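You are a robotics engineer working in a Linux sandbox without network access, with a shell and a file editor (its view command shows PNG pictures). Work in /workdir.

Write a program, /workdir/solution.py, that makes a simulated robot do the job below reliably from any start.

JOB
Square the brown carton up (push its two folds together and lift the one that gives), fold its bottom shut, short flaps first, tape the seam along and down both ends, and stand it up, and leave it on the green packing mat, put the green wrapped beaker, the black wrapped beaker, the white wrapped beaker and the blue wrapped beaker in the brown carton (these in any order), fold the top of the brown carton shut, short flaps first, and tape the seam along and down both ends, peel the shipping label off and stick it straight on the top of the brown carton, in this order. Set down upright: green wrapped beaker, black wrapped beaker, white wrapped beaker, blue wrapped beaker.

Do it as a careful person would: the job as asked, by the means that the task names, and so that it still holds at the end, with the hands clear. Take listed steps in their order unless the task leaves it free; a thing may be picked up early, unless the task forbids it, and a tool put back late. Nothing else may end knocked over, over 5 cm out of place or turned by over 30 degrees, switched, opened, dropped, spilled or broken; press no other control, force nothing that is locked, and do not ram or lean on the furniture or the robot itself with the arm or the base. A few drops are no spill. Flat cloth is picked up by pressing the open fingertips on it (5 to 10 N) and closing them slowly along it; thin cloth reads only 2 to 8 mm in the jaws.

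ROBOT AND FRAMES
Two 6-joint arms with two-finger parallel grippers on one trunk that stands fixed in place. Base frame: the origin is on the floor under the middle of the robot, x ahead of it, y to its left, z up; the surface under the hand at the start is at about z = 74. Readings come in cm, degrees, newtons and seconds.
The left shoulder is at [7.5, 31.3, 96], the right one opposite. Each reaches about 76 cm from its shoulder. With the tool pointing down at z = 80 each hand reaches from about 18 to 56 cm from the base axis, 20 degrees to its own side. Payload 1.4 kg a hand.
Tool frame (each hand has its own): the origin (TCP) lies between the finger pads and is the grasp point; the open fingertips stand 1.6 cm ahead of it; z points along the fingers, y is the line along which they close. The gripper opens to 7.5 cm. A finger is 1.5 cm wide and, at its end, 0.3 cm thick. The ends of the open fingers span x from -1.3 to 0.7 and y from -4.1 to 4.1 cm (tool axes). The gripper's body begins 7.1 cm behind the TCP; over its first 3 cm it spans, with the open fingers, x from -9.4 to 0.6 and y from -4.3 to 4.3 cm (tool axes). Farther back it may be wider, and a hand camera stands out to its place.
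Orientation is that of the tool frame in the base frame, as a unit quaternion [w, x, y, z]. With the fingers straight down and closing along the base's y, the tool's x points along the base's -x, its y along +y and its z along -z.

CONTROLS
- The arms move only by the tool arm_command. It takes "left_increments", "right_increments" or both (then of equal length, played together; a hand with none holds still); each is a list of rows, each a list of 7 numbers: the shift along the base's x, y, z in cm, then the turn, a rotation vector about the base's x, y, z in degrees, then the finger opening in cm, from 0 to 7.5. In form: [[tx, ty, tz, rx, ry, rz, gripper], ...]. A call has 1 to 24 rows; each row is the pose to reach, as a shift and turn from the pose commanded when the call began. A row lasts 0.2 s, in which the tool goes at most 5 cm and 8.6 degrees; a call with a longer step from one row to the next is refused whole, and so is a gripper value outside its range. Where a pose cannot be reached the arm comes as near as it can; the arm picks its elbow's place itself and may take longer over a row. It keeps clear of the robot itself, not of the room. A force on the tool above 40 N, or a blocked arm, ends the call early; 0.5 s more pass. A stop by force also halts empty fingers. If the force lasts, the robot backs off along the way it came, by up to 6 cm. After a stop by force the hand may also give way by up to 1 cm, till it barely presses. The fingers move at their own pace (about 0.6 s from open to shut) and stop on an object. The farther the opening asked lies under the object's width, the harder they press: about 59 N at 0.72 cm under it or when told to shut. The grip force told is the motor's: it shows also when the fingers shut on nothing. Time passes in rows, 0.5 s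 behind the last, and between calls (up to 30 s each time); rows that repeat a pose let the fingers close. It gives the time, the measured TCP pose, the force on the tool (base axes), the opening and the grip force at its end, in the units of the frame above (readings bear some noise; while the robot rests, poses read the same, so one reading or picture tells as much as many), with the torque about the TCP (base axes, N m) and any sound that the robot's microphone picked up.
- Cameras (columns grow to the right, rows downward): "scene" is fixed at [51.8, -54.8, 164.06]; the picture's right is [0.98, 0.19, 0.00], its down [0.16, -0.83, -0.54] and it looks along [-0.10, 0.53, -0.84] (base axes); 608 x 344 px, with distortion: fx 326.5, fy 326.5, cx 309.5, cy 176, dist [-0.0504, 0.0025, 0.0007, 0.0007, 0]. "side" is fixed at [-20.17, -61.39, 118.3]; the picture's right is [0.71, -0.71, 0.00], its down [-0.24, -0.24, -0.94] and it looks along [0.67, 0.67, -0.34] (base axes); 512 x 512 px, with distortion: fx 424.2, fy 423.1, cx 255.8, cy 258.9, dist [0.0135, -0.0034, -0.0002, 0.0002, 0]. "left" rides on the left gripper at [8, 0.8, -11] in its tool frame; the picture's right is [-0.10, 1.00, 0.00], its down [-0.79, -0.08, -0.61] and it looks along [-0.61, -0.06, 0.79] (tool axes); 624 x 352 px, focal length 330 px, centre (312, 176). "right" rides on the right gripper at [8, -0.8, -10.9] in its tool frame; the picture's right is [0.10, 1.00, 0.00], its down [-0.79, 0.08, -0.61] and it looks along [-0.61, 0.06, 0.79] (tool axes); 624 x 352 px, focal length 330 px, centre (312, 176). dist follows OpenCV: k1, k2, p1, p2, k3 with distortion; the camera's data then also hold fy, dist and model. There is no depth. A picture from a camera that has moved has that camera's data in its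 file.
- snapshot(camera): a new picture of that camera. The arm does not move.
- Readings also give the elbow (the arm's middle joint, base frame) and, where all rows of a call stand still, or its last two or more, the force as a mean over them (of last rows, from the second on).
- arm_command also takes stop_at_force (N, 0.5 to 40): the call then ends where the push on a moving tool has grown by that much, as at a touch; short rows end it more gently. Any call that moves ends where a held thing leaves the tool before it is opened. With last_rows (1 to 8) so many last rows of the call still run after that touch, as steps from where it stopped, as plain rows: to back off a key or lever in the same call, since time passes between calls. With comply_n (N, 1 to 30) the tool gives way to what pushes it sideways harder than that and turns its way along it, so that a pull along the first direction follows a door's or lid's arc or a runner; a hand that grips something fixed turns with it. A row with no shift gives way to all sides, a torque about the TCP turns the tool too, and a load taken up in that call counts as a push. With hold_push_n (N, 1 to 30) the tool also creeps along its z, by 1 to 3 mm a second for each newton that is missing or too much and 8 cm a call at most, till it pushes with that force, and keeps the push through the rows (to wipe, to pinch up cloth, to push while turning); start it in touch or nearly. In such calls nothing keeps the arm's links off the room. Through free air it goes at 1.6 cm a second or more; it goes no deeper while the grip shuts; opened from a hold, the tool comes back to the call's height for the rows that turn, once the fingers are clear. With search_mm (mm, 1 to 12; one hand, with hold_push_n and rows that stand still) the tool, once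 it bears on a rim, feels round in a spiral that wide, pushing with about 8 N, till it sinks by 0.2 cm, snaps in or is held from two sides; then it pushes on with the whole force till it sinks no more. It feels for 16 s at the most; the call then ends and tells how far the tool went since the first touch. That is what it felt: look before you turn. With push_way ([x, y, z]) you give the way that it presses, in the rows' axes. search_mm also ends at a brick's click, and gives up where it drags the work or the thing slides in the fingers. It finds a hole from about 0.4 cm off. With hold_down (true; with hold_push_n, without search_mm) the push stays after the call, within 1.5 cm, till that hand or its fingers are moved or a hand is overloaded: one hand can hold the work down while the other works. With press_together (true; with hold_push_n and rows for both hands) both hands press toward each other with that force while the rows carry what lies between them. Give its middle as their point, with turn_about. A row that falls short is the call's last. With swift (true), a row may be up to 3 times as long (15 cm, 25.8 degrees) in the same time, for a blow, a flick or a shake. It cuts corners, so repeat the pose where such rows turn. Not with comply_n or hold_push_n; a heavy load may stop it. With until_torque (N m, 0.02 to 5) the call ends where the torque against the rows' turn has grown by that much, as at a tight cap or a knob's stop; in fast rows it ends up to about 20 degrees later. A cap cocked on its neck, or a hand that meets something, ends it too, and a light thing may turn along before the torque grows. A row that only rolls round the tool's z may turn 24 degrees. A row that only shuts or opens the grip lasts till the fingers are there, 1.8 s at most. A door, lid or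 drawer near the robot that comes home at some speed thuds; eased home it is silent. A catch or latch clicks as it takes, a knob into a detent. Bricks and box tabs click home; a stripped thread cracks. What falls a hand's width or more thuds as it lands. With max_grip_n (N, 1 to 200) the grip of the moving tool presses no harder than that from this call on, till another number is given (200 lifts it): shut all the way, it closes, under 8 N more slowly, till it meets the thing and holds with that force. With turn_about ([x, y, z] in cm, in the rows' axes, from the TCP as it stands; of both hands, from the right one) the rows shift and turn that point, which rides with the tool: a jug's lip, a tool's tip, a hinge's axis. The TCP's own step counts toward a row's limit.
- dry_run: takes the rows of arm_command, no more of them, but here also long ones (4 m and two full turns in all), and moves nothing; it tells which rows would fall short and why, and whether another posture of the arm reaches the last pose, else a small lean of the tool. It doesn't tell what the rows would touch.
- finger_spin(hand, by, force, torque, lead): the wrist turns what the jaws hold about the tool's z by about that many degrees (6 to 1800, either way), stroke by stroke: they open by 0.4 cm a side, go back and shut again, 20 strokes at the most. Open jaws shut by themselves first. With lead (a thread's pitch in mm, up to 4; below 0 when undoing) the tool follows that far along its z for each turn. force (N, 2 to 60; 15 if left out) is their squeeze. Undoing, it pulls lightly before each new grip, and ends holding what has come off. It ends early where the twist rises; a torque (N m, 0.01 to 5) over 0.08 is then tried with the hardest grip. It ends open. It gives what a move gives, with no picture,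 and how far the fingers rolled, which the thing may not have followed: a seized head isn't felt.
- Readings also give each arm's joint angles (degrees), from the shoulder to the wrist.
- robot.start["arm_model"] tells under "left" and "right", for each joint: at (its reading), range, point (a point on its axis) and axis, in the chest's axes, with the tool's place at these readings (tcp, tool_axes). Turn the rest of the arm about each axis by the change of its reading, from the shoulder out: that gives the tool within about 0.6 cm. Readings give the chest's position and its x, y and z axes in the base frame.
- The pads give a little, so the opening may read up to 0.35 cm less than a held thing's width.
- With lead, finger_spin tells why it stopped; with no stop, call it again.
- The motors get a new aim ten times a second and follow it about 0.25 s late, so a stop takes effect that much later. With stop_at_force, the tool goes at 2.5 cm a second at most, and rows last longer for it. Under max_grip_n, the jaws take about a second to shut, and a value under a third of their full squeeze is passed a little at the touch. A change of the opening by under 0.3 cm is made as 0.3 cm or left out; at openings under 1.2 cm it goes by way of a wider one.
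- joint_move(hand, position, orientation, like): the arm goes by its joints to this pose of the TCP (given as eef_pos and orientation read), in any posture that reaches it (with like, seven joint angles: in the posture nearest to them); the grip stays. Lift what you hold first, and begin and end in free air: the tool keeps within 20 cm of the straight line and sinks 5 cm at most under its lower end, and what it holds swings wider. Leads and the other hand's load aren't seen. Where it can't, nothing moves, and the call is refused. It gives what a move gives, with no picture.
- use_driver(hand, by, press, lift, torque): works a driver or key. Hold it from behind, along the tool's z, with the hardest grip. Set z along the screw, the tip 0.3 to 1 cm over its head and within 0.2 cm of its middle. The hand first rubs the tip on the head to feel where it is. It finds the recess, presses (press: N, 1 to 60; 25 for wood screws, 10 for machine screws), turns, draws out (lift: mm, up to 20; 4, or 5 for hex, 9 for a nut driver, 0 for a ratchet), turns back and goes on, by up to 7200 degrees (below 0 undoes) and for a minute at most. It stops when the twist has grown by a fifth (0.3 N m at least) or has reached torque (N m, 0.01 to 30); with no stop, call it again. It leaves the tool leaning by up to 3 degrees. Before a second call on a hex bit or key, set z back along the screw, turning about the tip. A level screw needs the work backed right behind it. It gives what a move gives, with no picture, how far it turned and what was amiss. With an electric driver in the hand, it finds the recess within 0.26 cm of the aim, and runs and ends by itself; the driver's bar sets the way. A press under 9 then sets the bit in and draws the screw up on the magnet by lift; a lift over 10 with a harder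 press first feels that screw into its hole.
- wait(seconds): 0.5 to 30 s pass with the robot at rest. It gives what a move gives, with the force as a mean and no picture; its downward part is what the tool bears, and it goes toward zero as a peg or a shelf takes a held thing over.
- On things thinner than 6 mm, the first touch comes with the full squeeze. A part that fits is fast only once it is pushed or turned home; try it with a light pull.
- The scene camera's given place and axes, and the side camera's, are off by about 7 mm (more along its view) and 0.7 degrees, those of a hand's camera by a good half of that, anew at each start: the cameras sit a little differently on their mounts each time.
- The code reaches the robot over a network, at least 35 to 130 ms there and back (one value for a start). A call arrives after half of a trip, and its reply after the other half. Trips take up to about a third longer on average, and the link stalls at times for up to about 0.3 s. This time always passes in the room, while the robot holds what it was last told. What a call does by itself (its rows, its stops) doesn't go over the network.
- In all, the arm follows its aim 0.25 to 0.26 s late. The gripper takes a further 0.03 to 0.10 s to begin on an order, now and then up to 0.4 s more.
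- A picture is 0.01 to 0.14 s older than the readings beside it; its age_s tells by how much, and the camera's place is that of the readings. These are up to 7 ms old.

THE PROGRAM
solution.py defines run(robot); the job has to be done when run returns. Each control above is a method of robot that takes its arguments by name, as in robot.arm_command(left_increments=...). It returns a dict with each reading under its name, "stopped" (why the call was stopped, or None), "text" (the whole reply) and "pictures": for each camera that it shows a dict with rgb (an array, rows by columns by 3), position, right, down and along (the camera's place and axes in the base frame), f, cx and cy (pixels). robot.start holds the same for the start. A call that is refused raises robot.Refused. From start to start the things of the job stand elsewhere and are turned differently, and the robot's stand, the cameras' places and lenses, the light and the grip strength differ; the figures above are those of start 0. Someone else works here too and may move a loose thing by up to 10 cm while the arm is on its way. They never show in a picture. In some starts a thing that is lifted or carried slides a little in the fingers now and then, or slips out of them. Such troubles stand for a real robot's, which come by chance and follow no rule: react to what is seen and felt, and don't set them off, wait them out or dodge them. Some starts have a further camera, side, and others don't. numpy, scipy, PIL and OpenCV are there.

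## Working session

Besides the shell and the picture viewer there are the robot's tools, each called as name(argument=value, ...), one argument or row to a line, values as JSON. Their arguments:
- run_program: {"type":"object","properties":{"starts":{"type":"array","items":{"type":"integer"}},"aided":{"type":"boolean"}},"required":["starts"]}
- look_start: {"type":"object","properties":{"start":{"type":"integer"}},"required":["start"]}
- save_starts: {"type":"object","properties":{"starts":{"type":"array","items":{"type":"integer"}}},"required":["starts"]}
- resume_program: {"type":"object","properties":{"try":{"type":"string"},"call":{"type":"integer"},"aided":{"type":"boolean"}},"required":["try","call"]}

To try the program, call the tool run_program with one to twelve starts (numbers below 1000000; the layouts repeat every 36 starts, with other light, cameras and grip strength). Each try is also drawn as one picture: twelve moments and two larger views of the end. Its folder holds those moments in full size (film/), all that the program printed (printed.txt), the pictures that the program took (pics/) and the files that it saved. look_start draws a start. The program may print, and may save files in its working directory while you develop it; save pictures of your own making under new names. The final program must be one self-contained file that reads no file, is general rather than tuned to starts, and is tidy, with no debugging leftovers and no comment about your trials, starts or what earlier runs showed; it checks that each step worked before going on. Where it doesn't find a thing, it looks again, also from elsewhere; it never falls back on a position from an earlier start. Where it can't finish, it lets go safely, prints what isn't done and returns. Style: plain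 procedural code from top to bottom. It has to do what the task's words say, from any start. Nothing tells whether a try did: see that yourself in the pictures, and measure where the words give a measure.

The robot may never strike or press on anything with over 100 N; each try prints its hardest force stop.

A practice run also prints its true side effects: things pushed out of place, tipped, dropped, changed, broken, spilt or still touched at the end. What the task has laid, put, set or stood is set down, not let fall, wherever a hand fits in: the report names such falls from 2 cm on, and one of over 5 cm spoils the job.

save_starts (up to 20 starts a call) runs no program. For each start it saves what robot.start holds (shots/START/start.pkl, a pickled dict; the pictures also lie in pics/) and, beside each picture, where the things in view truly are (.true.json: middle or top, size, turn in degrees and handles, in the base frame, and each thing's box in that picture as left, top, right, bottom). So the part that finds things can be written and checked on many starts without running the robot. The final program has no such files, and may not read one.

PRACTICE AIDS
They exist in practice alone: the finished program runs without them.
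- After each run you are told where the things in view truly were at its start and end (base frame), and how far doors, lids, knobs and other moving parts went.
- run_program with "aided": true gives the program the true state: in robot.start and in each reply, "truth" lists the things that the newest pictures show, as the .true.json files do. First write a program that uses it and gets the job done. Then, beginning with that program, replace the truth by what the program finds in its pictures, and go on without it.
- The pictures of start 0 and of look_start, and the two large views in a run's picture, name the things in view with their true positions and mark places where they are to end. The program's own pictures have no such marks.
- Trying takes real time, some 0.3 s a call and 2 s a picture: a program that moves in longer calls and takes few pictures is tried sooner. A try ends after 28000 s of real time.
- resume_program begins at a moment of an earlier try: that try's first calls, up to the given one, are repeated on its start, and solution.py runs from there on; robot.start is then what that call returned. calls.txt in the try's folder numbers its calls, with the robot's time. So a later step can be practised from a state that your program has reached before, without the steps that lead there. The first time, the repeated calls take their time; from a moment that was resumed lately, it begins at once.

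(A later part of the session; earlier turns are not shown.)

```bash
cd /workdir && cat src/steps.py src/job.py
```

```text
# ---------------------------------------------------------------- squaring and turning the carton

def drag_flat(middle, heading, goal):
    """Presses both hands on the flat carton and slides it toward a goal, and by up to 45 degrees toward lying straight.

    The fingertips creep over the card, so they go briskly and farther than the carton is to."""
    turn = np.clip(-1.3 * heading, -55, 55)
    shift = (goal - middle) * (1.25 + 3 / (np.linalg.norm(goal - middle) + 1.5))
    shift *= min(1, (12 if abs(heading) < 40 else 3) / (np.linalg.norm(shift) + 0.01))
    slant = np.clip(heading + turn / 2, -22, 22) - turn / 2
    across, along = np.abs(rot(EZ, slant - heading) @ EY)[:2]
    arm = rot(EZ, slant) @ EY * min(10.5 / (across + 0.01), 15.5 / (along + 0.01), 9.5 + abs(turn) / 10)

    def spot(hand, t):
        return middle + shift * (t - 0.1) + 0.9 * EZ + SIDE[hand] * rot(EZ, turn * t) @ arm

    def waypoint(hand, t, lean, up=0.0, down=0.0):
        ahead = spot(hand, t + 0.1) - spot(hand, t)
        return tip_at(spot(hand, t) + up * EZ, hand_axes(0, lean, -SIDE[hand] * 18), down * (0.8 * ahead / (np.linalg.norm(ahead) + 0.02) - EZ))

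    lean = {h: best_lean(h, lambda a: [waypoint(h, t, a) for t in (0, 1)], 12, most=56) for h in SIDE}

    def both(t, *how):
        return {h: waypoint(h, t, lean[h], *how) for h in SIDE}

    stages = 2 + int(max(np.linalg.norm(spot(h, 1) - spot(h, 0)) for h in SIDE) / 3)
    swing(**both(0, 16), grips={"left": 0, "right": 0})
    together(both(0, 1.5), both(0))
    together(*[both(t, 0, 4) for t in np.linspace(0, 1, stages)], both(1), both(1, 1.5), both(1, 16))


def heading_of(u):
    """The heading of hands that face a carton whose length runs along u, from left to right."""
    return float(np.degrees(np.arctan2(u[1], u[0]))) + 90


def fold_corner(foot, u, angle):
    """The right fold, with the left one at foot and the walls at an angle."""
    a = np.radians(angle)
    return foot + 22.5 * u + 0.35 * EZ + 15.3 * (u * np.cos(a) + EZ * np.sin(a))


def at_left_fold(middle, heading):
    """The waypoint for the left hand beside the flat carton, leaning back as far as it takes to clear the label feeder."""
    choices = [tip_at(middle + 20 * rot(EZ, heading) @ EY, hand_axes(heading, lean, -22)) for lean in (15, 22, 29, 36)]
    return max(choices, key=lambda w: min(clearance([w], 0, [feeder()]), 1.5))


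def push_folds(middle, u, lean, force):
    """Pushes the folds of the flat carton together and lifts the right one. Returns where the left one is braced, or None if it did not give.

    The right fingers overhang the fold, so that they bear on the upper layer alone."""
    heading = heading_of(u)
    left, right = at_left_fold(middle, heading)[1], hand_axes(heading, 15, lean)
    foot, far = middle - 20.0 * u, middle + 21.0 * u
    swing(left=tip_at(foot + 16 * EZ, left), right=tip_at(far + 16 * EZ, right), grips={"left": 0, "right": 0})
    follow(left=[tip_at(foot + EZ, left), tip_at(foot, left, -5 * EZ)], right=[tip_at(far + EZ, right), tip_at(far, right, -5 * EZ)], step=2, rest=1)
    foot, far = tip("left"), tip("right")
    far = foot + 37.3 * u + (far[2] + 0.55 - foot[2]) * EZ
    go("right", tip_at(far + 3.5 * u + 0.3 * EZ, right), tip_at(far + 2.5 * u, right), tip_at(far, right), step=0.8)

    def flat(f, up):
        return {"left": tip_at(foot, left, f * u - 3 * EZ), "right": tip_at(far + up * EZ, right, -f * u)}

    def bent(a, f):
        fold = fold_corner(foot, u, a) + 0.2 * u - min(2.5, 0.6 + a / 30) * EZ
        return {"left": tip_at(foot, left, f * u - 3 * EZ),
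                "right": tip_at(fold, hand_axes(heading, 15, min(11, lean + (a - 10) / 4)), -f * u)}

    together(flat(10, 0), flat(13, 1.3), step=0.5)
    slid = ((tip("left") - foot) @ u - 0.8) * u * (not FAKE)
    foot, far = foot + slid, far + slid
    together(flat(force, 1.5), flat(force, 1.6), flat(force, 1.8), flat(force, 2.3), flat(force, 3), bent(20, 0.72 * force), bent(30, 0.5 * force), bent(40, 0.4 * force), step=1, most_lead=25)
    together(bent(45, 9))
    span = np.linalg.norm(tip("left") - tip("right"))
    print("span %.1f" % span)  #D
    if not 32 < span < 35.6 and not FAKE:
        together(flat(6, 0.3), flat(0, 0.3), step=1)
        follow(left=[moved("left", 10 * EZ - 0.5 * u)], right=[moved("right", 2 * u + 10 * EZ)])
        return None
    together(bent(60, 6), bent(75, 4), bent(90, 3), step=1)
    go("right", *[tip_at(fold_corner(foot, u, a) + out * u - 2 * EZ, aim("right")[1]) for a, out in ((70, 0.5), (50, 0.5), (35, 1), (30, 3))], step=1.5)
    go("right", moved("right", 8 * EZ))
    return foot


def over_fold(foot, u, hold):
    """Takes the raised fold between the right hand's fingers and bends the walls well past square, so that they spring back to it."""
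    jaws, lean = 7.0, np.radians(22)
    left, right = aim("left")[1], hand_axes(heading_of(u), 15, 22)
    across, along = -u * np.cos(lean) + EZ * np.sin(lean), -u * np.sin(lean) - EZ * np.cos(lean)

    def astride(angle):
        corner, a = fold_corner(foot, u, angle), np.radians(angle)
        if angle < 70:
            return corner + 2.3 * along + jaws / 2 * across
        return corner - jaws * np.sin(a + lean) / np.sin(a) * u - jaws / 2 * across

    go("right", tip_at(astride(30) + 4 * u + 6 * EZ, right), grip=jaws)
    go("right", tip_at(astride(30) + 3 * u, right), tip_at(astride(30), right), step=1.5)
    arc = ((31, 4, 0), (45, 5, 0), (60, 4, 0), (75, 3, 3), (91, 2, 10))
    follow(left=[tip_at(foot, left, f * u - 5 * EZ) for _, f, _ in arc], right=[tip_at(astride(a), right, -f * u - d * EZ) for a, f, d in arc], step=1)
    go("left", moved("left", -1.5 * u + 6 * EZ), moved("left", -8 * u + 20 * EZ))
    go("right", *[tip_at(astride(a), right, -f * u - d * EZ) for a, f, d in ((100, 1, 10), (115, 0, 8), (135, 0, 7))], step=1)
    pause(hold)
    go("right", *[tip_at(astride(a) + up * EZ, right) for a, up in ((125, 0), (110, 0.3), (95, 1), (90, 3), (90, 10))], step=1)


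def at_end(hand, middle, heading, lean, gap=0.0, squeeze=0.0, down=0.0):
    """The waypoint with a hand's shut fingertips at the middle of its end wall."""
    inward = SIDE[hand] * rot(EZ, heading) @ -EY
    splay = 36 - min(12, max(0, -SIDE[hand] * heading / 3.5))
    return tip_at(middle - (11.35 + gap) * inward, hand_axes(heading, lean, -SIDE[hand] * splay), squeeze * inward - down * EZ)


def by_its_ends(*how):
    return {h: at_end(h, *how) for h in SIDE}


def in_reach(*pairs, room=3):
    return all(solve(h, *w[:2])[1] > room and solve(h, *w[:2])[0][2] < 158 for pair in pairs for h, w in pair.items())


def together(*pairs, **how):
    follow(**{h: [pair[h] for pair in pairs] for h in SIDE}, **how)


def turn_over(middle, heading, before, after, goal, squeeze=6.0, most=90):
    """Takes the carton between both hands by its end walls and turns its near side to the top.

    before and after are the heights of the grip over the mat; goal is where the grip ends.
    What the wrists lack of a quarter turn, the carton makes up for by rolling over its edge."""
    def on_edge(angle, lift=0.0):
        a = np.radians(angle)
        centre = middle + (goal - middle) * min(1.0, angle / 60)
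        return vec(centre[0], centre[1], MAT_Z + before * np.cos(a) + after * np.sin(a) + lift)

    def path(first, amount):
        return [by_its_ends(on_edge(a, 1.5), heading * (1 - a / amount), first - a, 0, squeeze) for a in np.linspace(0, amount, 7)]

    first = max(lean for lean in range(40, 72, 2) if lean == 40 or in_reach(by_its_ends(middle, heading, lean), by_its_ends(middle, heading, lean, 2.5)))
    amount = max(a for a in range(66, most + 1, 2) if a == 66 or in_reach(*path(first, a)[3:]))
    last = first - amount
    print("lean", first, last)  #D
    swing(**by_its_ends(middle + 20 * EZ, heading, 40, 5), grips={"left": 0, "right": 0})
    together(by_its_ends(middle + 8 * EZ, heading, first, 4), by_its_ends(middle, heading, first, 2.5))
    together(by_its_ends(middle, heading, first), by_its_ends(middle, heading, first, 0, squeeze), step=1)
    mark("held")  #D
    together(*path(first, amount), step=1.5, turn=4)
    mark("turned")  #D
    together(by_its_ends(on_edge(amount), 0, last, 0, squeeze), by_its_ends(on_edge(90), 0, last, 0, squeeze, 1.5), step=0.6, rest=2)
    mark("down")  #D
    together(by_its_ends(on_edge(90), 0, last), by_its_ends(on_edge(90), 0, last + 4, 2.5), step=1)
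    together(by_its_ends(on_edge(90, 5), 0, last + 24, 4), by_its_ends(on_edge(90, 14), 0, 35, 5))


# ---------------------------------------------------------------- the job

WORK_HEADING = 48.0
TAPING_GRIP = gun_grip(-5.0, 20, True)


def choose_places():
    """Spots on the mat that both arms reach."""
    x, y = S["mat"][:2]
    S["place"] = {"flat": vec(np.clip(44, x - 6, x + 6), y - 4, MAT_Z),
                  "turn": vec(np.clip(43, x - 6.8, x + 5), np.clip(-9, y - 4, y + 3.5), MAT_Z),
                  "work": vec(np.clip(43, x - 6.5, x + 3.5), np.clip(-9, y - 4, y + 7), MAT_Z),
                  "fill": vec(np.clip(43, x - 7, x + 5), np.clip(-17 - max(0, x - 48), y - 10, y + 4), MAT_Z)}


def free_spot(candidates, things):
    """The first of these spots where a beaker stands clear of things, or else the clearest."""
    return max(candidates, key=lambda p: min(gap_to([(*p, BEAKER_RADIUS)], things), 4))


def move_beaker(foot, spot, things):
    """Brings a beaker to a spot, with a fresh look at it before each go."""
    for _ in range(4):
        hand = "left" if foot[1] > -8 else "right"
        foot = find_beaker(hand, foot)
        if attempt(bring_beaker, hand, foot, spot, things + [PLATFORM, feeder()]):
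            swing(**{hand: HOME})
            return
    raise Failed("a beaker could not be moved")


def attempt(step, *how):
    """Does a step. If it fails, lets go, lifts the hands and returns None."""
    try:
        return step(*how)
    except Failed as trouble:
        print("Trying again:", trouble)
        stand_clear()


def stand_clear():
    S["holding"] = None
    for hand in SIDE:
        take_stock(hand)
    follow(**{h: [(aim(h)[0] + max(0.0, min(12, 100 - aim(h)[0][2])) * EZ, aim(h)[1])] for h in SIDE}, step=1.5)
    swing(left=HOME, right=HOME)


def in_the_way(foot, flat):
    """Whether a beaker stands where the flat carton is to slide or the left hand is to work."""
    goal, turn = S["place"]["flat"], S["place"]["turn"]
    swept = [(flat[0] + (goal - flat[0]) * t + EZ, flat[1] * (1 - s), FLAT_HALF, 0) for t, s in ((0, 0.3), (0, 0.6), (0.3, 0.8), (0.6, 0.5), (1, 1))]
    hands = [at_left_fold(goal, 0)] + [at_end("left", c + 7.8 * EZ, 0, lean, 3) for c in (goal + 7.2 * EY, turn) for lean in (-22, 10, 40, 66)]
    return foot[1] < S["mat"][1] + 21 or gap_to([(*foot, BEAKER_RADIUS)], swept) < 1.5 or clearance(hands, 0, standing([foot])) < 2.5


def make_room(flat):
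    """Moves beakers that stand in the way."""
    x, y = S["mat"][:2]
    beakers = S["beakers"]
    spots = [vec(a, b, TABLE_Z) for a in np.arange(max(29, x - 13), x + 14, 2.5) for b in np.arange(y + 26, y + 47, 2.5) if 25 < np.hypot(a - 6, b - 30) < 55]
    spots = [p for p in spots if not in_the_way(p, flat)]
    for k in np.argsort([b[1] for b in beakers])[::-1]:
        if in_the_way(beakers[k], flat):
            others = standing(beakers[:k] + beakers[k + 1:])
            spot = free_spot(sorted(spots, key=lambda p: np.linalg.norm(p - beakers[k])), others + [feeder()])
            move_beaker(beakers[k], spot, others)
            beakers[k] = spot


def square_up():
    goal = S["place"]["flat"]
    middle, heading = find_flat()
    leans = [(3, 27), (2, 32), (0, 35), (5, 33)]
    for _ in range(16):
        if abs(heading) > 6 or np.linalg.norm(middle - goal) > 2:
            drag_flat(middle, heading, goal)
        else:
            u = rot(EZ, heading) @ -EY
            foot = attempt(push_folds, middle, u, *leans.pop(0))
            if foot is not None:
                over_fold(foot, u, 25)
                return find_carton("lying", foot + 11.6 * u, heading)
            if not leans:
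                break
        middle, heading = find_flat()
    raise Failed("the carton did not open")


def place_carton(shape, at, goal, goal_heading, height, weight=1.3, slack=2.0):
    """Brings the carton to a place and heading, unless it is there already."""
    for _ in range(3):
        if np.hypot(*(at[0] - goal)[:2]) < slack and abs(at[1] - goal_heading) < 6:
            break
        shift_carton(at[0] + height * EZ, at[1], goal + height * EZ, goal_heading, weight)
        at = find_carton(shape, goal, goal_heading)
    return at


def quarter_turn(at, before, after, shape, offset=0.0, squeeze=6.0):
    goal = S["place"]["turn"]
    turn_over(at[0] + offset * rot(EZ, at[1]) @ EX + before * EZ, at[1], before, after, goal, squeeze)
    return find_carton(shape, goal, 0.0)


def park_gun():
    """Turns the gun on the table so that the right hand can take it with its camera over the roller."""
    grip = vec(43, S["place"]["work"][1] - 39, GUN_Z)
    axes = rot(EZ, azimuth("right", grip) + 81)
    S["gun"] = (grip - axes @ TAPING_GRIP[0], axes)
    turn_gun(S["gun home"], S["gun"])


def close_and_tape(at, height, near_done):
    gun = find_gun(S["gun"][0])
    swing(right=HOME)
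    fold_long_flaps(at[0] + height * EZ, at[1], near_done)
    save("held%d" % near_done)  #D
    take_gun(gun, TAPING_GRIP)
    go("right", holding(lifted(gun, 2), TAPING_GRIP), holding(lifted(gun, 12), TAPING_GRIP), step=1.5, rest=3)
    tape_seam(at[0] + (height + 0.17) * EZ, at[1], TAPING_GRIP)
    above = holding(lifted(S["gun"], 14), TAPING_GRIP)
    play({"right": [(reach("right", *above[:2]), above[2], 0)]})
    go("right", holding(lifted(S["gun"], 3), TAPING_GRIP))
    leave_gun(S["gun"], TAPING_GRIP)


def fill(at):
    """The left hand sets each beaker down beside the carton, and the right hand lifts it in."""
    x = max(35, S["mat"][0] - 14)
    spots = [vec(x + a, at[0][1] + 21 + b, TABLE_Z) for a, b in ((0, 0), (2, -1), (-1, 2), (4, 0), (-2, -1))]
    carton = (at[0] + 18 * EZ, at[1], (7.9, 11.4), 0)
    S["beakers"] = beakers = find_beakers()
    for seat in SEATS:
        beakers.sort(key=lambda b: np.linalg.norm(b - spots[0]))
        foot = beakers.pop(0)
        spot = free_spot(spots, standing(beakers) + [feeder()])
        move_beaker(foot, spot, standing(beakers) + [carton])
        for _ in range(4):
            spot = find_beaker("right", spot)
            if attempt(seat_beaker, spot, *at, seat):
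                break
        else:
            raise Failed("a beaker could not be lifted into the carton")
        look("right")  #D
        swing(right=HOME)


def stage_survey():
    survey()
    choose_places()
    S["label"] = find_label()
    S["beakers"] = find_beakers()
    S["gun home"] = find_gun(vec(S["mat"][0] + 6, S["mat"][1] - 36, GUN_Z))


def stage_square():
    make_room(find_flat())
    S["at"] = square_up()


def stage_stand():
    S["at"] = quarter_turn(S["at"], 7.85, 12.6, "bottom open")
    S["gun home"] = find_gun(S["gun home"][0])
    park_gun()


def stage_bottom_flaps():
    at = place_carton("bottom open", S["at"], S["place"]["turn"], 0, 12.6, slack=3)
    fold_short_flaps(at[0] + 17.7 * EZ, at[1], (135, 135))
    at = find_carton("bottom half", *at)
    S["at"] = place_carton("bottom half", at, S["place"]["work"], WORK_HEADING, 12.6)


def stage_bottom_tape():
    close_and_tape(S["at"], 17.7, False)
    S["at"] = find_carton("bottom shut", *S["at"])


def stage_upright():
    at = place_carton("bottom shut", S["at"], S["place"]["turn"], 0, 12.6, slack=3)
    at = quarter_turn(at, 12.6, 7.85, "on its side")
    at = quarter_turn(at, 7.85, 8.3, "top open", -3, 7)
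    S["at"] = place_carton("top open", at, S["place"]["fill"], 0, 7.3)


def stage_fill():
    fill(S["at"])
    S["at"] = find_carton("top open", *S["at"])


def stage_top_flaps():
    at = S["at"]
    fold_short_flaps(at[0] + 10.35 * EZ, at[1], (135, 100))
    trap_short_flap(at[0] + 10.35 * EZ, at[1])
    at = find_carton("top half", *at)
    S["at"] = place_carton("top half", at, S["place"]["work"], WORK_HEADING + 2, 7.3, 4.5)


def stage_top_tape():
    close_and_tape(S["at"], 10.35, True)
    turn_gun(find_gun(S["gun"][0]), S["gun home"])
    S["at"] = find_carton("shut", *S["at"])


def stage_label():
    at = S["at"]
    swing(right=HOME)
    peel_label(*find_label())
    stick_label(at[0] + 10.52 * EZ, at[1])
    at = find_carton("shut", *at)
    x, y = S["mat"][:2]
    place_carton("shut", at, vec(np.clip(43, x - 5, x + 4), np.clip(-12, y - 6, y + 7), MAT_Z), 0, 6, 4.5)
    swing(left=HOME, right=HOME)


STAGES = (stage_survey, stage_square, stage_stand, stage_bottom_flaps, stage_bottom_tape, stage_upright, stage_fill, stage_top_flaps, stage_top_tape, stage_label)
```

```bash
cd /workdir && cat src/flaps.py src/tape.py
```

```text
# ---------------------------------------------------------------- moving the carton and folding its flaps

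def shift_carton(middle, heading, goal, goal_heading, weight=1.3):
    """Takes the carton between both hands by its end walls and sets it down at another place and heading."""
    lean = {h: [best_lean(h, lambda a: [at_end(h, c, turn, a, gap) for gap in (0, 2.5)], 15, most=56) for c, turn in ((middle, heading), (goal, goal_heading))] for h in SIDE}
    squeeze = 5.7 + weight / 4

    def both(t, up=0.0, *how):
        return {h: at_end(h, middle + (goal - middle) * t + up * EZ, heading + (goal_heading - heading) * t, np.interp(t, (0, 1), lean[h]), *how) for h in SIDE}

    swing(**both(0, 14, 5), grips={"left": 0, "right": 0})
    together(both(0, 5, 4), both(0, 0, 2.5))
    together(both(0), both(0, 0, 0, squeeze), *[both(t, 0.8, 0, squeeze, -weight / 2) for t in np.linspace(0, 1, 5)], both(1, 0, 0, squeeze, 1), both(1), both(1, 0, 2.5), step=1, turn=3)
    together(both(1, 5, 4), both(1, 14, 5))


def flap_pair(top, heading, long):
    """Two opposite flaps, one for each hand, with the roll and the leans (flap up, flap level) that suit each arm."""
    pair = {"top": top - (0 if long else 0.4) * EZ, "heading": heading - 90 * long, "half": 7.67 if long else 11.17, "force": 6.8 if long else 3.8}
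    for h in SIDE:
        suit_leans(pair, h, 0, *((4, -20) if long else (18, 18)))
    return pair


def suit_leans(pair, hand, roll, wanted, least):
    pair[hand] = (roll, *[best_lean(hand, lambda a: [pushing({**pair, hand: (roll, a, a)}, hand, angle, 6.5)], wanted, least) for angle in (0, 90)])


def on_flap(pair, hand, angle, radius):
    """A point on the outside of a hand's flap, and the way into the flap."""
    out, a = SIDE[hand] * rot(EZ, pair["heading"]) @ EY, np.radians(angle)
    normal = out * np.cos(a) + EZ * np.sin(a)
    return pair["top"] + pair["half"] * out + radius * (EZ * np.cos(a) - out * np.sin(a)) + 0.2 * normal, -normal


def pushing(pair, hand, angle, radius=5.7, force=0.0, gap=0.0):
    """The waypoint with a hand's shut fingertips on its flap; below radius 0 they are on the wall."""
    p, into = on_flap(pair, hand, angle, radius)
    axes = hand_axes(pair["heading"], np.interp(angle, (0, 90), pair[hand][1:]), -SIDE[hand] * (38 - angle / 7)) @ rot(EZ, pair[hand][0])
    return tip_at(p - gap * into, axes, force * into)


def on_both(pair, left, right, gap=0.0, up=0.0):
    return {h: (w[0] + up * EZ, *w[1:]) for h, w in (("left", pushing(pair, "left", *left, gap=gap)), ("right", pushing(pair, "right", *right, gap=gap)))}


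def bracing(pair, hand, angle, radius):
    """The waypoint, for any level push on the carton, of a hand that takes it up low on its flap or on the wall."""
    def waypoint(level):
        giving = angle + level * (radius > 0)
        return pushing(pair, hand, giving, radius, level / np.cos(np.radians(giving)))
    return waypoint


def fold_flap(pair, hand, first, last, brace):
    """Folds one flap from an angle to another, while the other hand braces the carton.

    The arms are softer than the crease, so it goes in short steps, each with the force that the last one showed to be needed."""
    other = "left" if hand == "right" else "right"
    hinge, inward = on_flap(pair, hand, 0, 0)

    def both(angle, force):
        return {hand: pushing(pair, hand, angle, 5.7, force), other: brace(force * max(0, np.cos(np.radians(angle))))}

    def leaning(point):
        return np.degrees(np.arctan2((point - hinge) @ inward, (point - hinge)[2]))

    angle, force = first + 12.0, pair["force"]
    together(both(first, 0), both(first + 6, force / 2), step=0.8)
    for _ in range(16):
        waypoints = both(angle, force)
        together(waypoints, step=0.8)
        push = waypoints[hand][2][:3]
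        give = 0.03 * push + ((pose(other)[0] - aim(other)[0]) @ inward + 0.04 * push @ inward) * inward
        ahead = leaning(tip(hand) - give) - leaning(aim(hand)[0] + aim(hand)[1] @ TIP)
        mark("a%d f%.1f s%.1f" % (angle, force, angle + ahead))  #D
        if angle + ahead > min(last - 8, 72) or FAKE:
            break
        force = np.clip(force - 0.09 * np.clip(ahead, -10, 15) + (0.2 if angle < 25 else -0.2), 2.5, pair["force"] + 3.5)
        angle = np.clip(angle + ahead + 9, 12, last)
    if last > 80:
        together(both(82, force + 1), both(90, force + 1), step=0.8)
        mark("end")  #D


def fold_short_flaps(top, heading, ends):
    """Breaks each short flap over by itself, then bends both in well past level and holds them till the creases have set."""
    pair = flap_pair(top, heading, False)
    swing(**on_both(pair, (0,), (0,), 2.5, 5.5), grips={"left": 0, "right": 0})
    together(on_both(pair, (0, 2.5), (0,), 2.5))
    fold_flap(pair, "right", 0, 58, bracing(pair, "left", 0, 2.5))
    together(on_both(pair, (0, 2.5), (28,)), on_both(pair, (0,), (26, 2.5), 0.5), step=1.2)
    fold_flap(pair, "left", 0, 58, bracing(pair, "right", 27, 2.5))
    together(on_both(pair, (28,), (27, 2.5)), on_both(pair, (26,), (26,), 0.3),
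             *[on_both(pair, (min(a, ends[0]), 5.7, 4), (min(a, ends[1]), 5.7, 4)) for a in range(45, 150, 15)], step=1)
    mark("both")  #D
    pause(30)
    rising = [on_both(pair, (a,), (a,)) for a in range(135, 55, -15)] + [on_both(pair, (60,), (60,), 0, 9)]
    follow(**{h: [both[h] for both in rising] for h, end in zip(SIDE, ends) if end > 120}, step=1.5)
    mark("free")  #D


def trap_short_flap(top, heading):
    """Keeps the right short flap down on the beakers while the left hand folds the near long flap over it."""
    short, ahead = flap_pair(top, heading, False), rot(EZ, heading) @ EX

    def holding_down(force, level=0.0):
        return tip_at(on_flap(short, "right", 104, 4.2)[0] + 2.2 * ahead, hand_axes(heading, 22, 48), -force * EZ - level / 2 * ahead)

    pair = {"top": top + 2 * rot(EZ, heading) @ EY, "heading": heading + 90, "half": 7.67, "force": 6.8}
    suit_leans(pair, "left", 180, -40, -68)
    go("right", holding_down(3.5), holding_down(12), step=0.8, turn=4)
    mark("down")  #D
    swing(left=on_raised(pushing(pair, "left", 0, gap=2.5), 7))
    go("left", pushing(pair, "left", 0, gap=2.5))
    fold_flap(pair, "left", 0, 56, lambda level: holding_down(12, level))
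    away = (holding_down(0)[0] + rot(EZ, heading) @ vec(0, -9, 9), holding_down(0)[1])
    go("right", holding_down(0), on_raised(holding_down(0), 2), away, step=1.5)
    mark("away")  #D
    go("left", *[pushing(pair, "left", a, force=f) for a, f in ((64, 5.6), (74, 5.8), (83, 6.5), (90, 7))], step=0.8)
    mark("level")  #D
    pause(5)
    go("left", pushing(pair, "left", 70), pushing(pair, "left", 45), on_raised(pushing(pair, "left", 30, gap=1), 9), step=1.5)
    mark("free")  #D


def on_raised(waypoint, by):
    return waypoint[0] + by * EZ, waypoint[1]


def straddling(top, heading, angle, gap=0.0, force=0.0, along=4.0, lean=40):
    """The waypoint for the left hand with a fingertip on each long flap."""
    a = np.radians(angle)
    half = min(3.6, 7.67 - 5.3 * np.sin(a))
    p = top + along * rot(EZ, heading) @ EY + ((7.67 - half) / np.tan(a) + 0.2 / np.sin(a) + gap) * EZ
    return tip_at(p, hand_axes(heading - 90, lean), -force * (EZ + 0.25 * rot(EZ, heading) @ EY), vec(0.7, 0, 1.6), 2 * half)


def fold_long_flaps(top, heading, near_done):
    """Folds each long flap down once, then takes both under the left hand's open fingers."""
    pair = flap_pair(top, heading, True)
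    swing(**on_both(pair, (0,), (0,), 2.5, 5.5), grips={"left": 0, "right": 0})
    if near_done:
        together(on_both(pair, (0,), (0, -1.2), 2.5))
    else:
        together(on_both(pair, (0, 2.5), (0,), 2.5))
        fold_flap(pair, "right", 0, 90, bracing(pair, "left", 0, 2.5))
        pause(5)
        together(on_both(pair, (0, 2.5), (70,)), on_both(pair, (0, 4), (45,)), on_both(pair, (0,), (20, 4), 0.5), on_both(pair, (0,), (0, -1.2), 1), step=1.5)
    fold_flap(pair, "left", 0, 90, bracing(pair, "right", 0, -1.2))
    pause(5)
    together(on_both(pair, (70,), (0, -1.2)), on_both(pair, (45,), (0, -1.2), 0.5), on_both(pair, (45,), (0, 2), 3, 2), step=1.5)
    mark("free")  #D
    follow(left=[straddling(top, heading, 48, 4, along=2)], right=[moved("right", vec(-2, -8, 8))])
    mark("above")  #D
    go("left", *[straddling(top, heading, a, 0, f, min(4, a / 20 - 0.5)) for a, f in ((50, 0), (60, 4), (75, 8), (90, 15))], step=0.8)
    mark("held")  #D


# ---------------------------------------------------------------- the tape gun

GUN_Z = 76.9
ROLLER = vec(14.1, -4.8, 0)
GUN_MASS_AT = vec(2.0, 0, 0)
GUN_WEIGHT = 4.2


def gun_grip(along, lean, backward):
    """The tool's pose in the gun's frame, with the pads on the handle; backward has the camera on the roller's side."""
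    return vec(along, -1.65, 0), frame(rot(EY, -lean) @ -EZ, EX if backward else -EX)


def holding(gun, grip, weight=1.0, force=(0, 0, 0)):
    """The waypoint that has the gun at a pose, bearing so much of its weight and pushing with the roller."""
    centre, axes = gun
    load = weight * GUN_WEIGHT * EZ
    torque = np.cross(axes @ (GUN_MASS_AT - grip[0]), load) + np.cross(axes @ (ROLLER - grip[0]), force)
    return centre + axes @ grip[0], axes @ grip[1], np.append(load + force, torque / 100)


def held_gun(grip):
    p, R = pose("right")
    axes = R @ grip[1].T
    return p - axes @ grip[0], axes


def lifted(gun, by):
    return gun[0] + by * EZ, gun[1]


def take_gun(gun, grip):
    p, R, _ = holding(gun, grip)
    swing(right=(p - 9 * R[:, 2] + 3 * EZ, R), grips={"right": 5.5})
    go("right", (p - 4 * R[:, 2], R), (p, R), step=1.5)
    set_grip(200, right=0)


def leave_gun(gun, grip):
    go("right", holding(lifted(gun, 0.5), grip), holding(gun, grip, 0), step=0.6)
    set_grip(right=5.5)
    p, R = aim("right")
    go("right", (p - 4 * R[:, 2], R), (p - 9 * R[:, 2] + 3 * EZ, R))


def turn_gun(gun, goal):
    lean = best_lean("right", lambda a: [holding(g, gun_grip(-5.5, a, False)) for g in (gun, goal)], 12, 12, 40)
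    grip = gun_grip(-5.5, lean, False)
    take_gun(gun, grip)
    go("right", holding(lifted(gun, 1.2), grip), holding(lifted(goal, 1.2), grip), step=1.5, turn=5)
    leave_gun(goal, grip)


def upright_gun(roller, way, tilt):
    """The gun's pose with its roller at a point, rolling along a way, the handle ahead by an angle."""
    axes = np.column_stack([-EZ, -way, np.cross(EZ, way)]) @ rot(EZ, tilt)
    return roller - axes @ ROLLER, axes


def pinning(top, heading, force, gap=0.0, along=0.0):
    """The waypoint with the left hand's shut fingertips on the far long flap, clear of the gun's way."""
    p = top + rot(EZ, heading) @ vec(5.8, along, 0) + gap * EZ
    return tip_at(p, hand_axes(azimuth("left", p), 46, -34), -force * EZ, opening=0)


def tape_seam(top, heading, grip):
    """Rolls the tape up the right end wall, along the seam and down the left end wall, and cuts it, while the left hand holds the carton."""
    way = rot(EZ, heading) @ EY

    def rolling(along, up, tilt, ahead=0.0, lift=0.0):
        return holding(upright_gun(top + along * way + up * EZ, way, tilt), grip, 1, ahead * way + lift * EZ)

    start = rolling(-17.5, -3, 0)
    play({"right": [(reach("right", *start[:2]), start[2], 0)]})
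    go("right", rolling(-15, -4, 0), rest=2)
    mark("ready")  #D
    go("right", rolling(-12.55, -4, 0), rolling(-12.55, -4, 0, 3), rolling(-12.55, -4, 0, 6), rolling(-12.55, -1.6, 0, 6, 1), rolling(-12.55, -1.5, 0, 3, 1), rolling(-12.55, -1.3, 0, 0.5, 1), step=0.5)
    mark("wall")  #D
    go("right", rolling(-12.4, 0, 0, 0.5, 1), rolling(-12, 1.5, 0, 0.5, 1), step=0.6)
    mark("corner")  #D
    go("right", rolling(-10.3, 1.6, 2, 1), step=0.6)
    go("right", rolling(-10.3, 1.2, 2, 0.5, -1), rolling(-10.3, 1.2, 2, 0.5, -6), step=0.6)
    mark("pressed")  #D
    go("right", rolling(-2.3, 1.2, 2, 0.7, -7), step=0.8)
    mark("half")  #D
    go("left", straddling(top, heading, 90), straddling(top, heading, 90, 2), pinning(top, heading, 0, 3, 3), pinning(top, heading, 0, 1.5), step=1.5)
    go("left", pinning(top, heading, 0), pinning(top, heading, 15), step=0.8)
    mark("pinned")  #D
    go("right", rolling(9.8, 1.2, 54, 0.7, -7), rolling(10.1, 1.2, 56, 0.5, -4), step=0.8, turn=3)
    mark("end")  #D
    go("right", rolling(10.3, 1.2, 56, 0.3, -0.5), rolling(11.5, 1.3, 56, 0.3), rolling(12.8, 0.8, 56, 0.3), step=0.5)
    mark("out")  #D
    go("right", rolling(12.8, 0, 56), rolling(12.6, -0.6, 56), step=0.5)
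    mark("over")  #D
    go("right", rolling(12.55, -0.7, 56, -3), rolling(12.55, -0.8, 56, -6.5), step=0.6)
    mark("wall")  #D
    go("right", rolling(12.55, -4.2, 56, -6.5, -1), step=0.5)
    mark("down")  #D
    S["heard"] = 0
    for tilt in (44, 38, 32, 26):
        go("right", rolling(12.55, -4.2, tilt, -5, -0.5), step=0.6, turn=3)
        mark("tilt")  #D
        if S["heard"]:
            break
    go("right", rolling(13, -4.2, tilt), rolling(15, -3.7, 38), step=1)
    go("left", pinning(top, heading, 0), pinning(top, heading, 0, 8))
    swing(left=HOME)
    go("right", rolling(15, 4, 30), rolling(6, 6, 15), rolling(-16, 6, 0))
    mark("off")  #D
```

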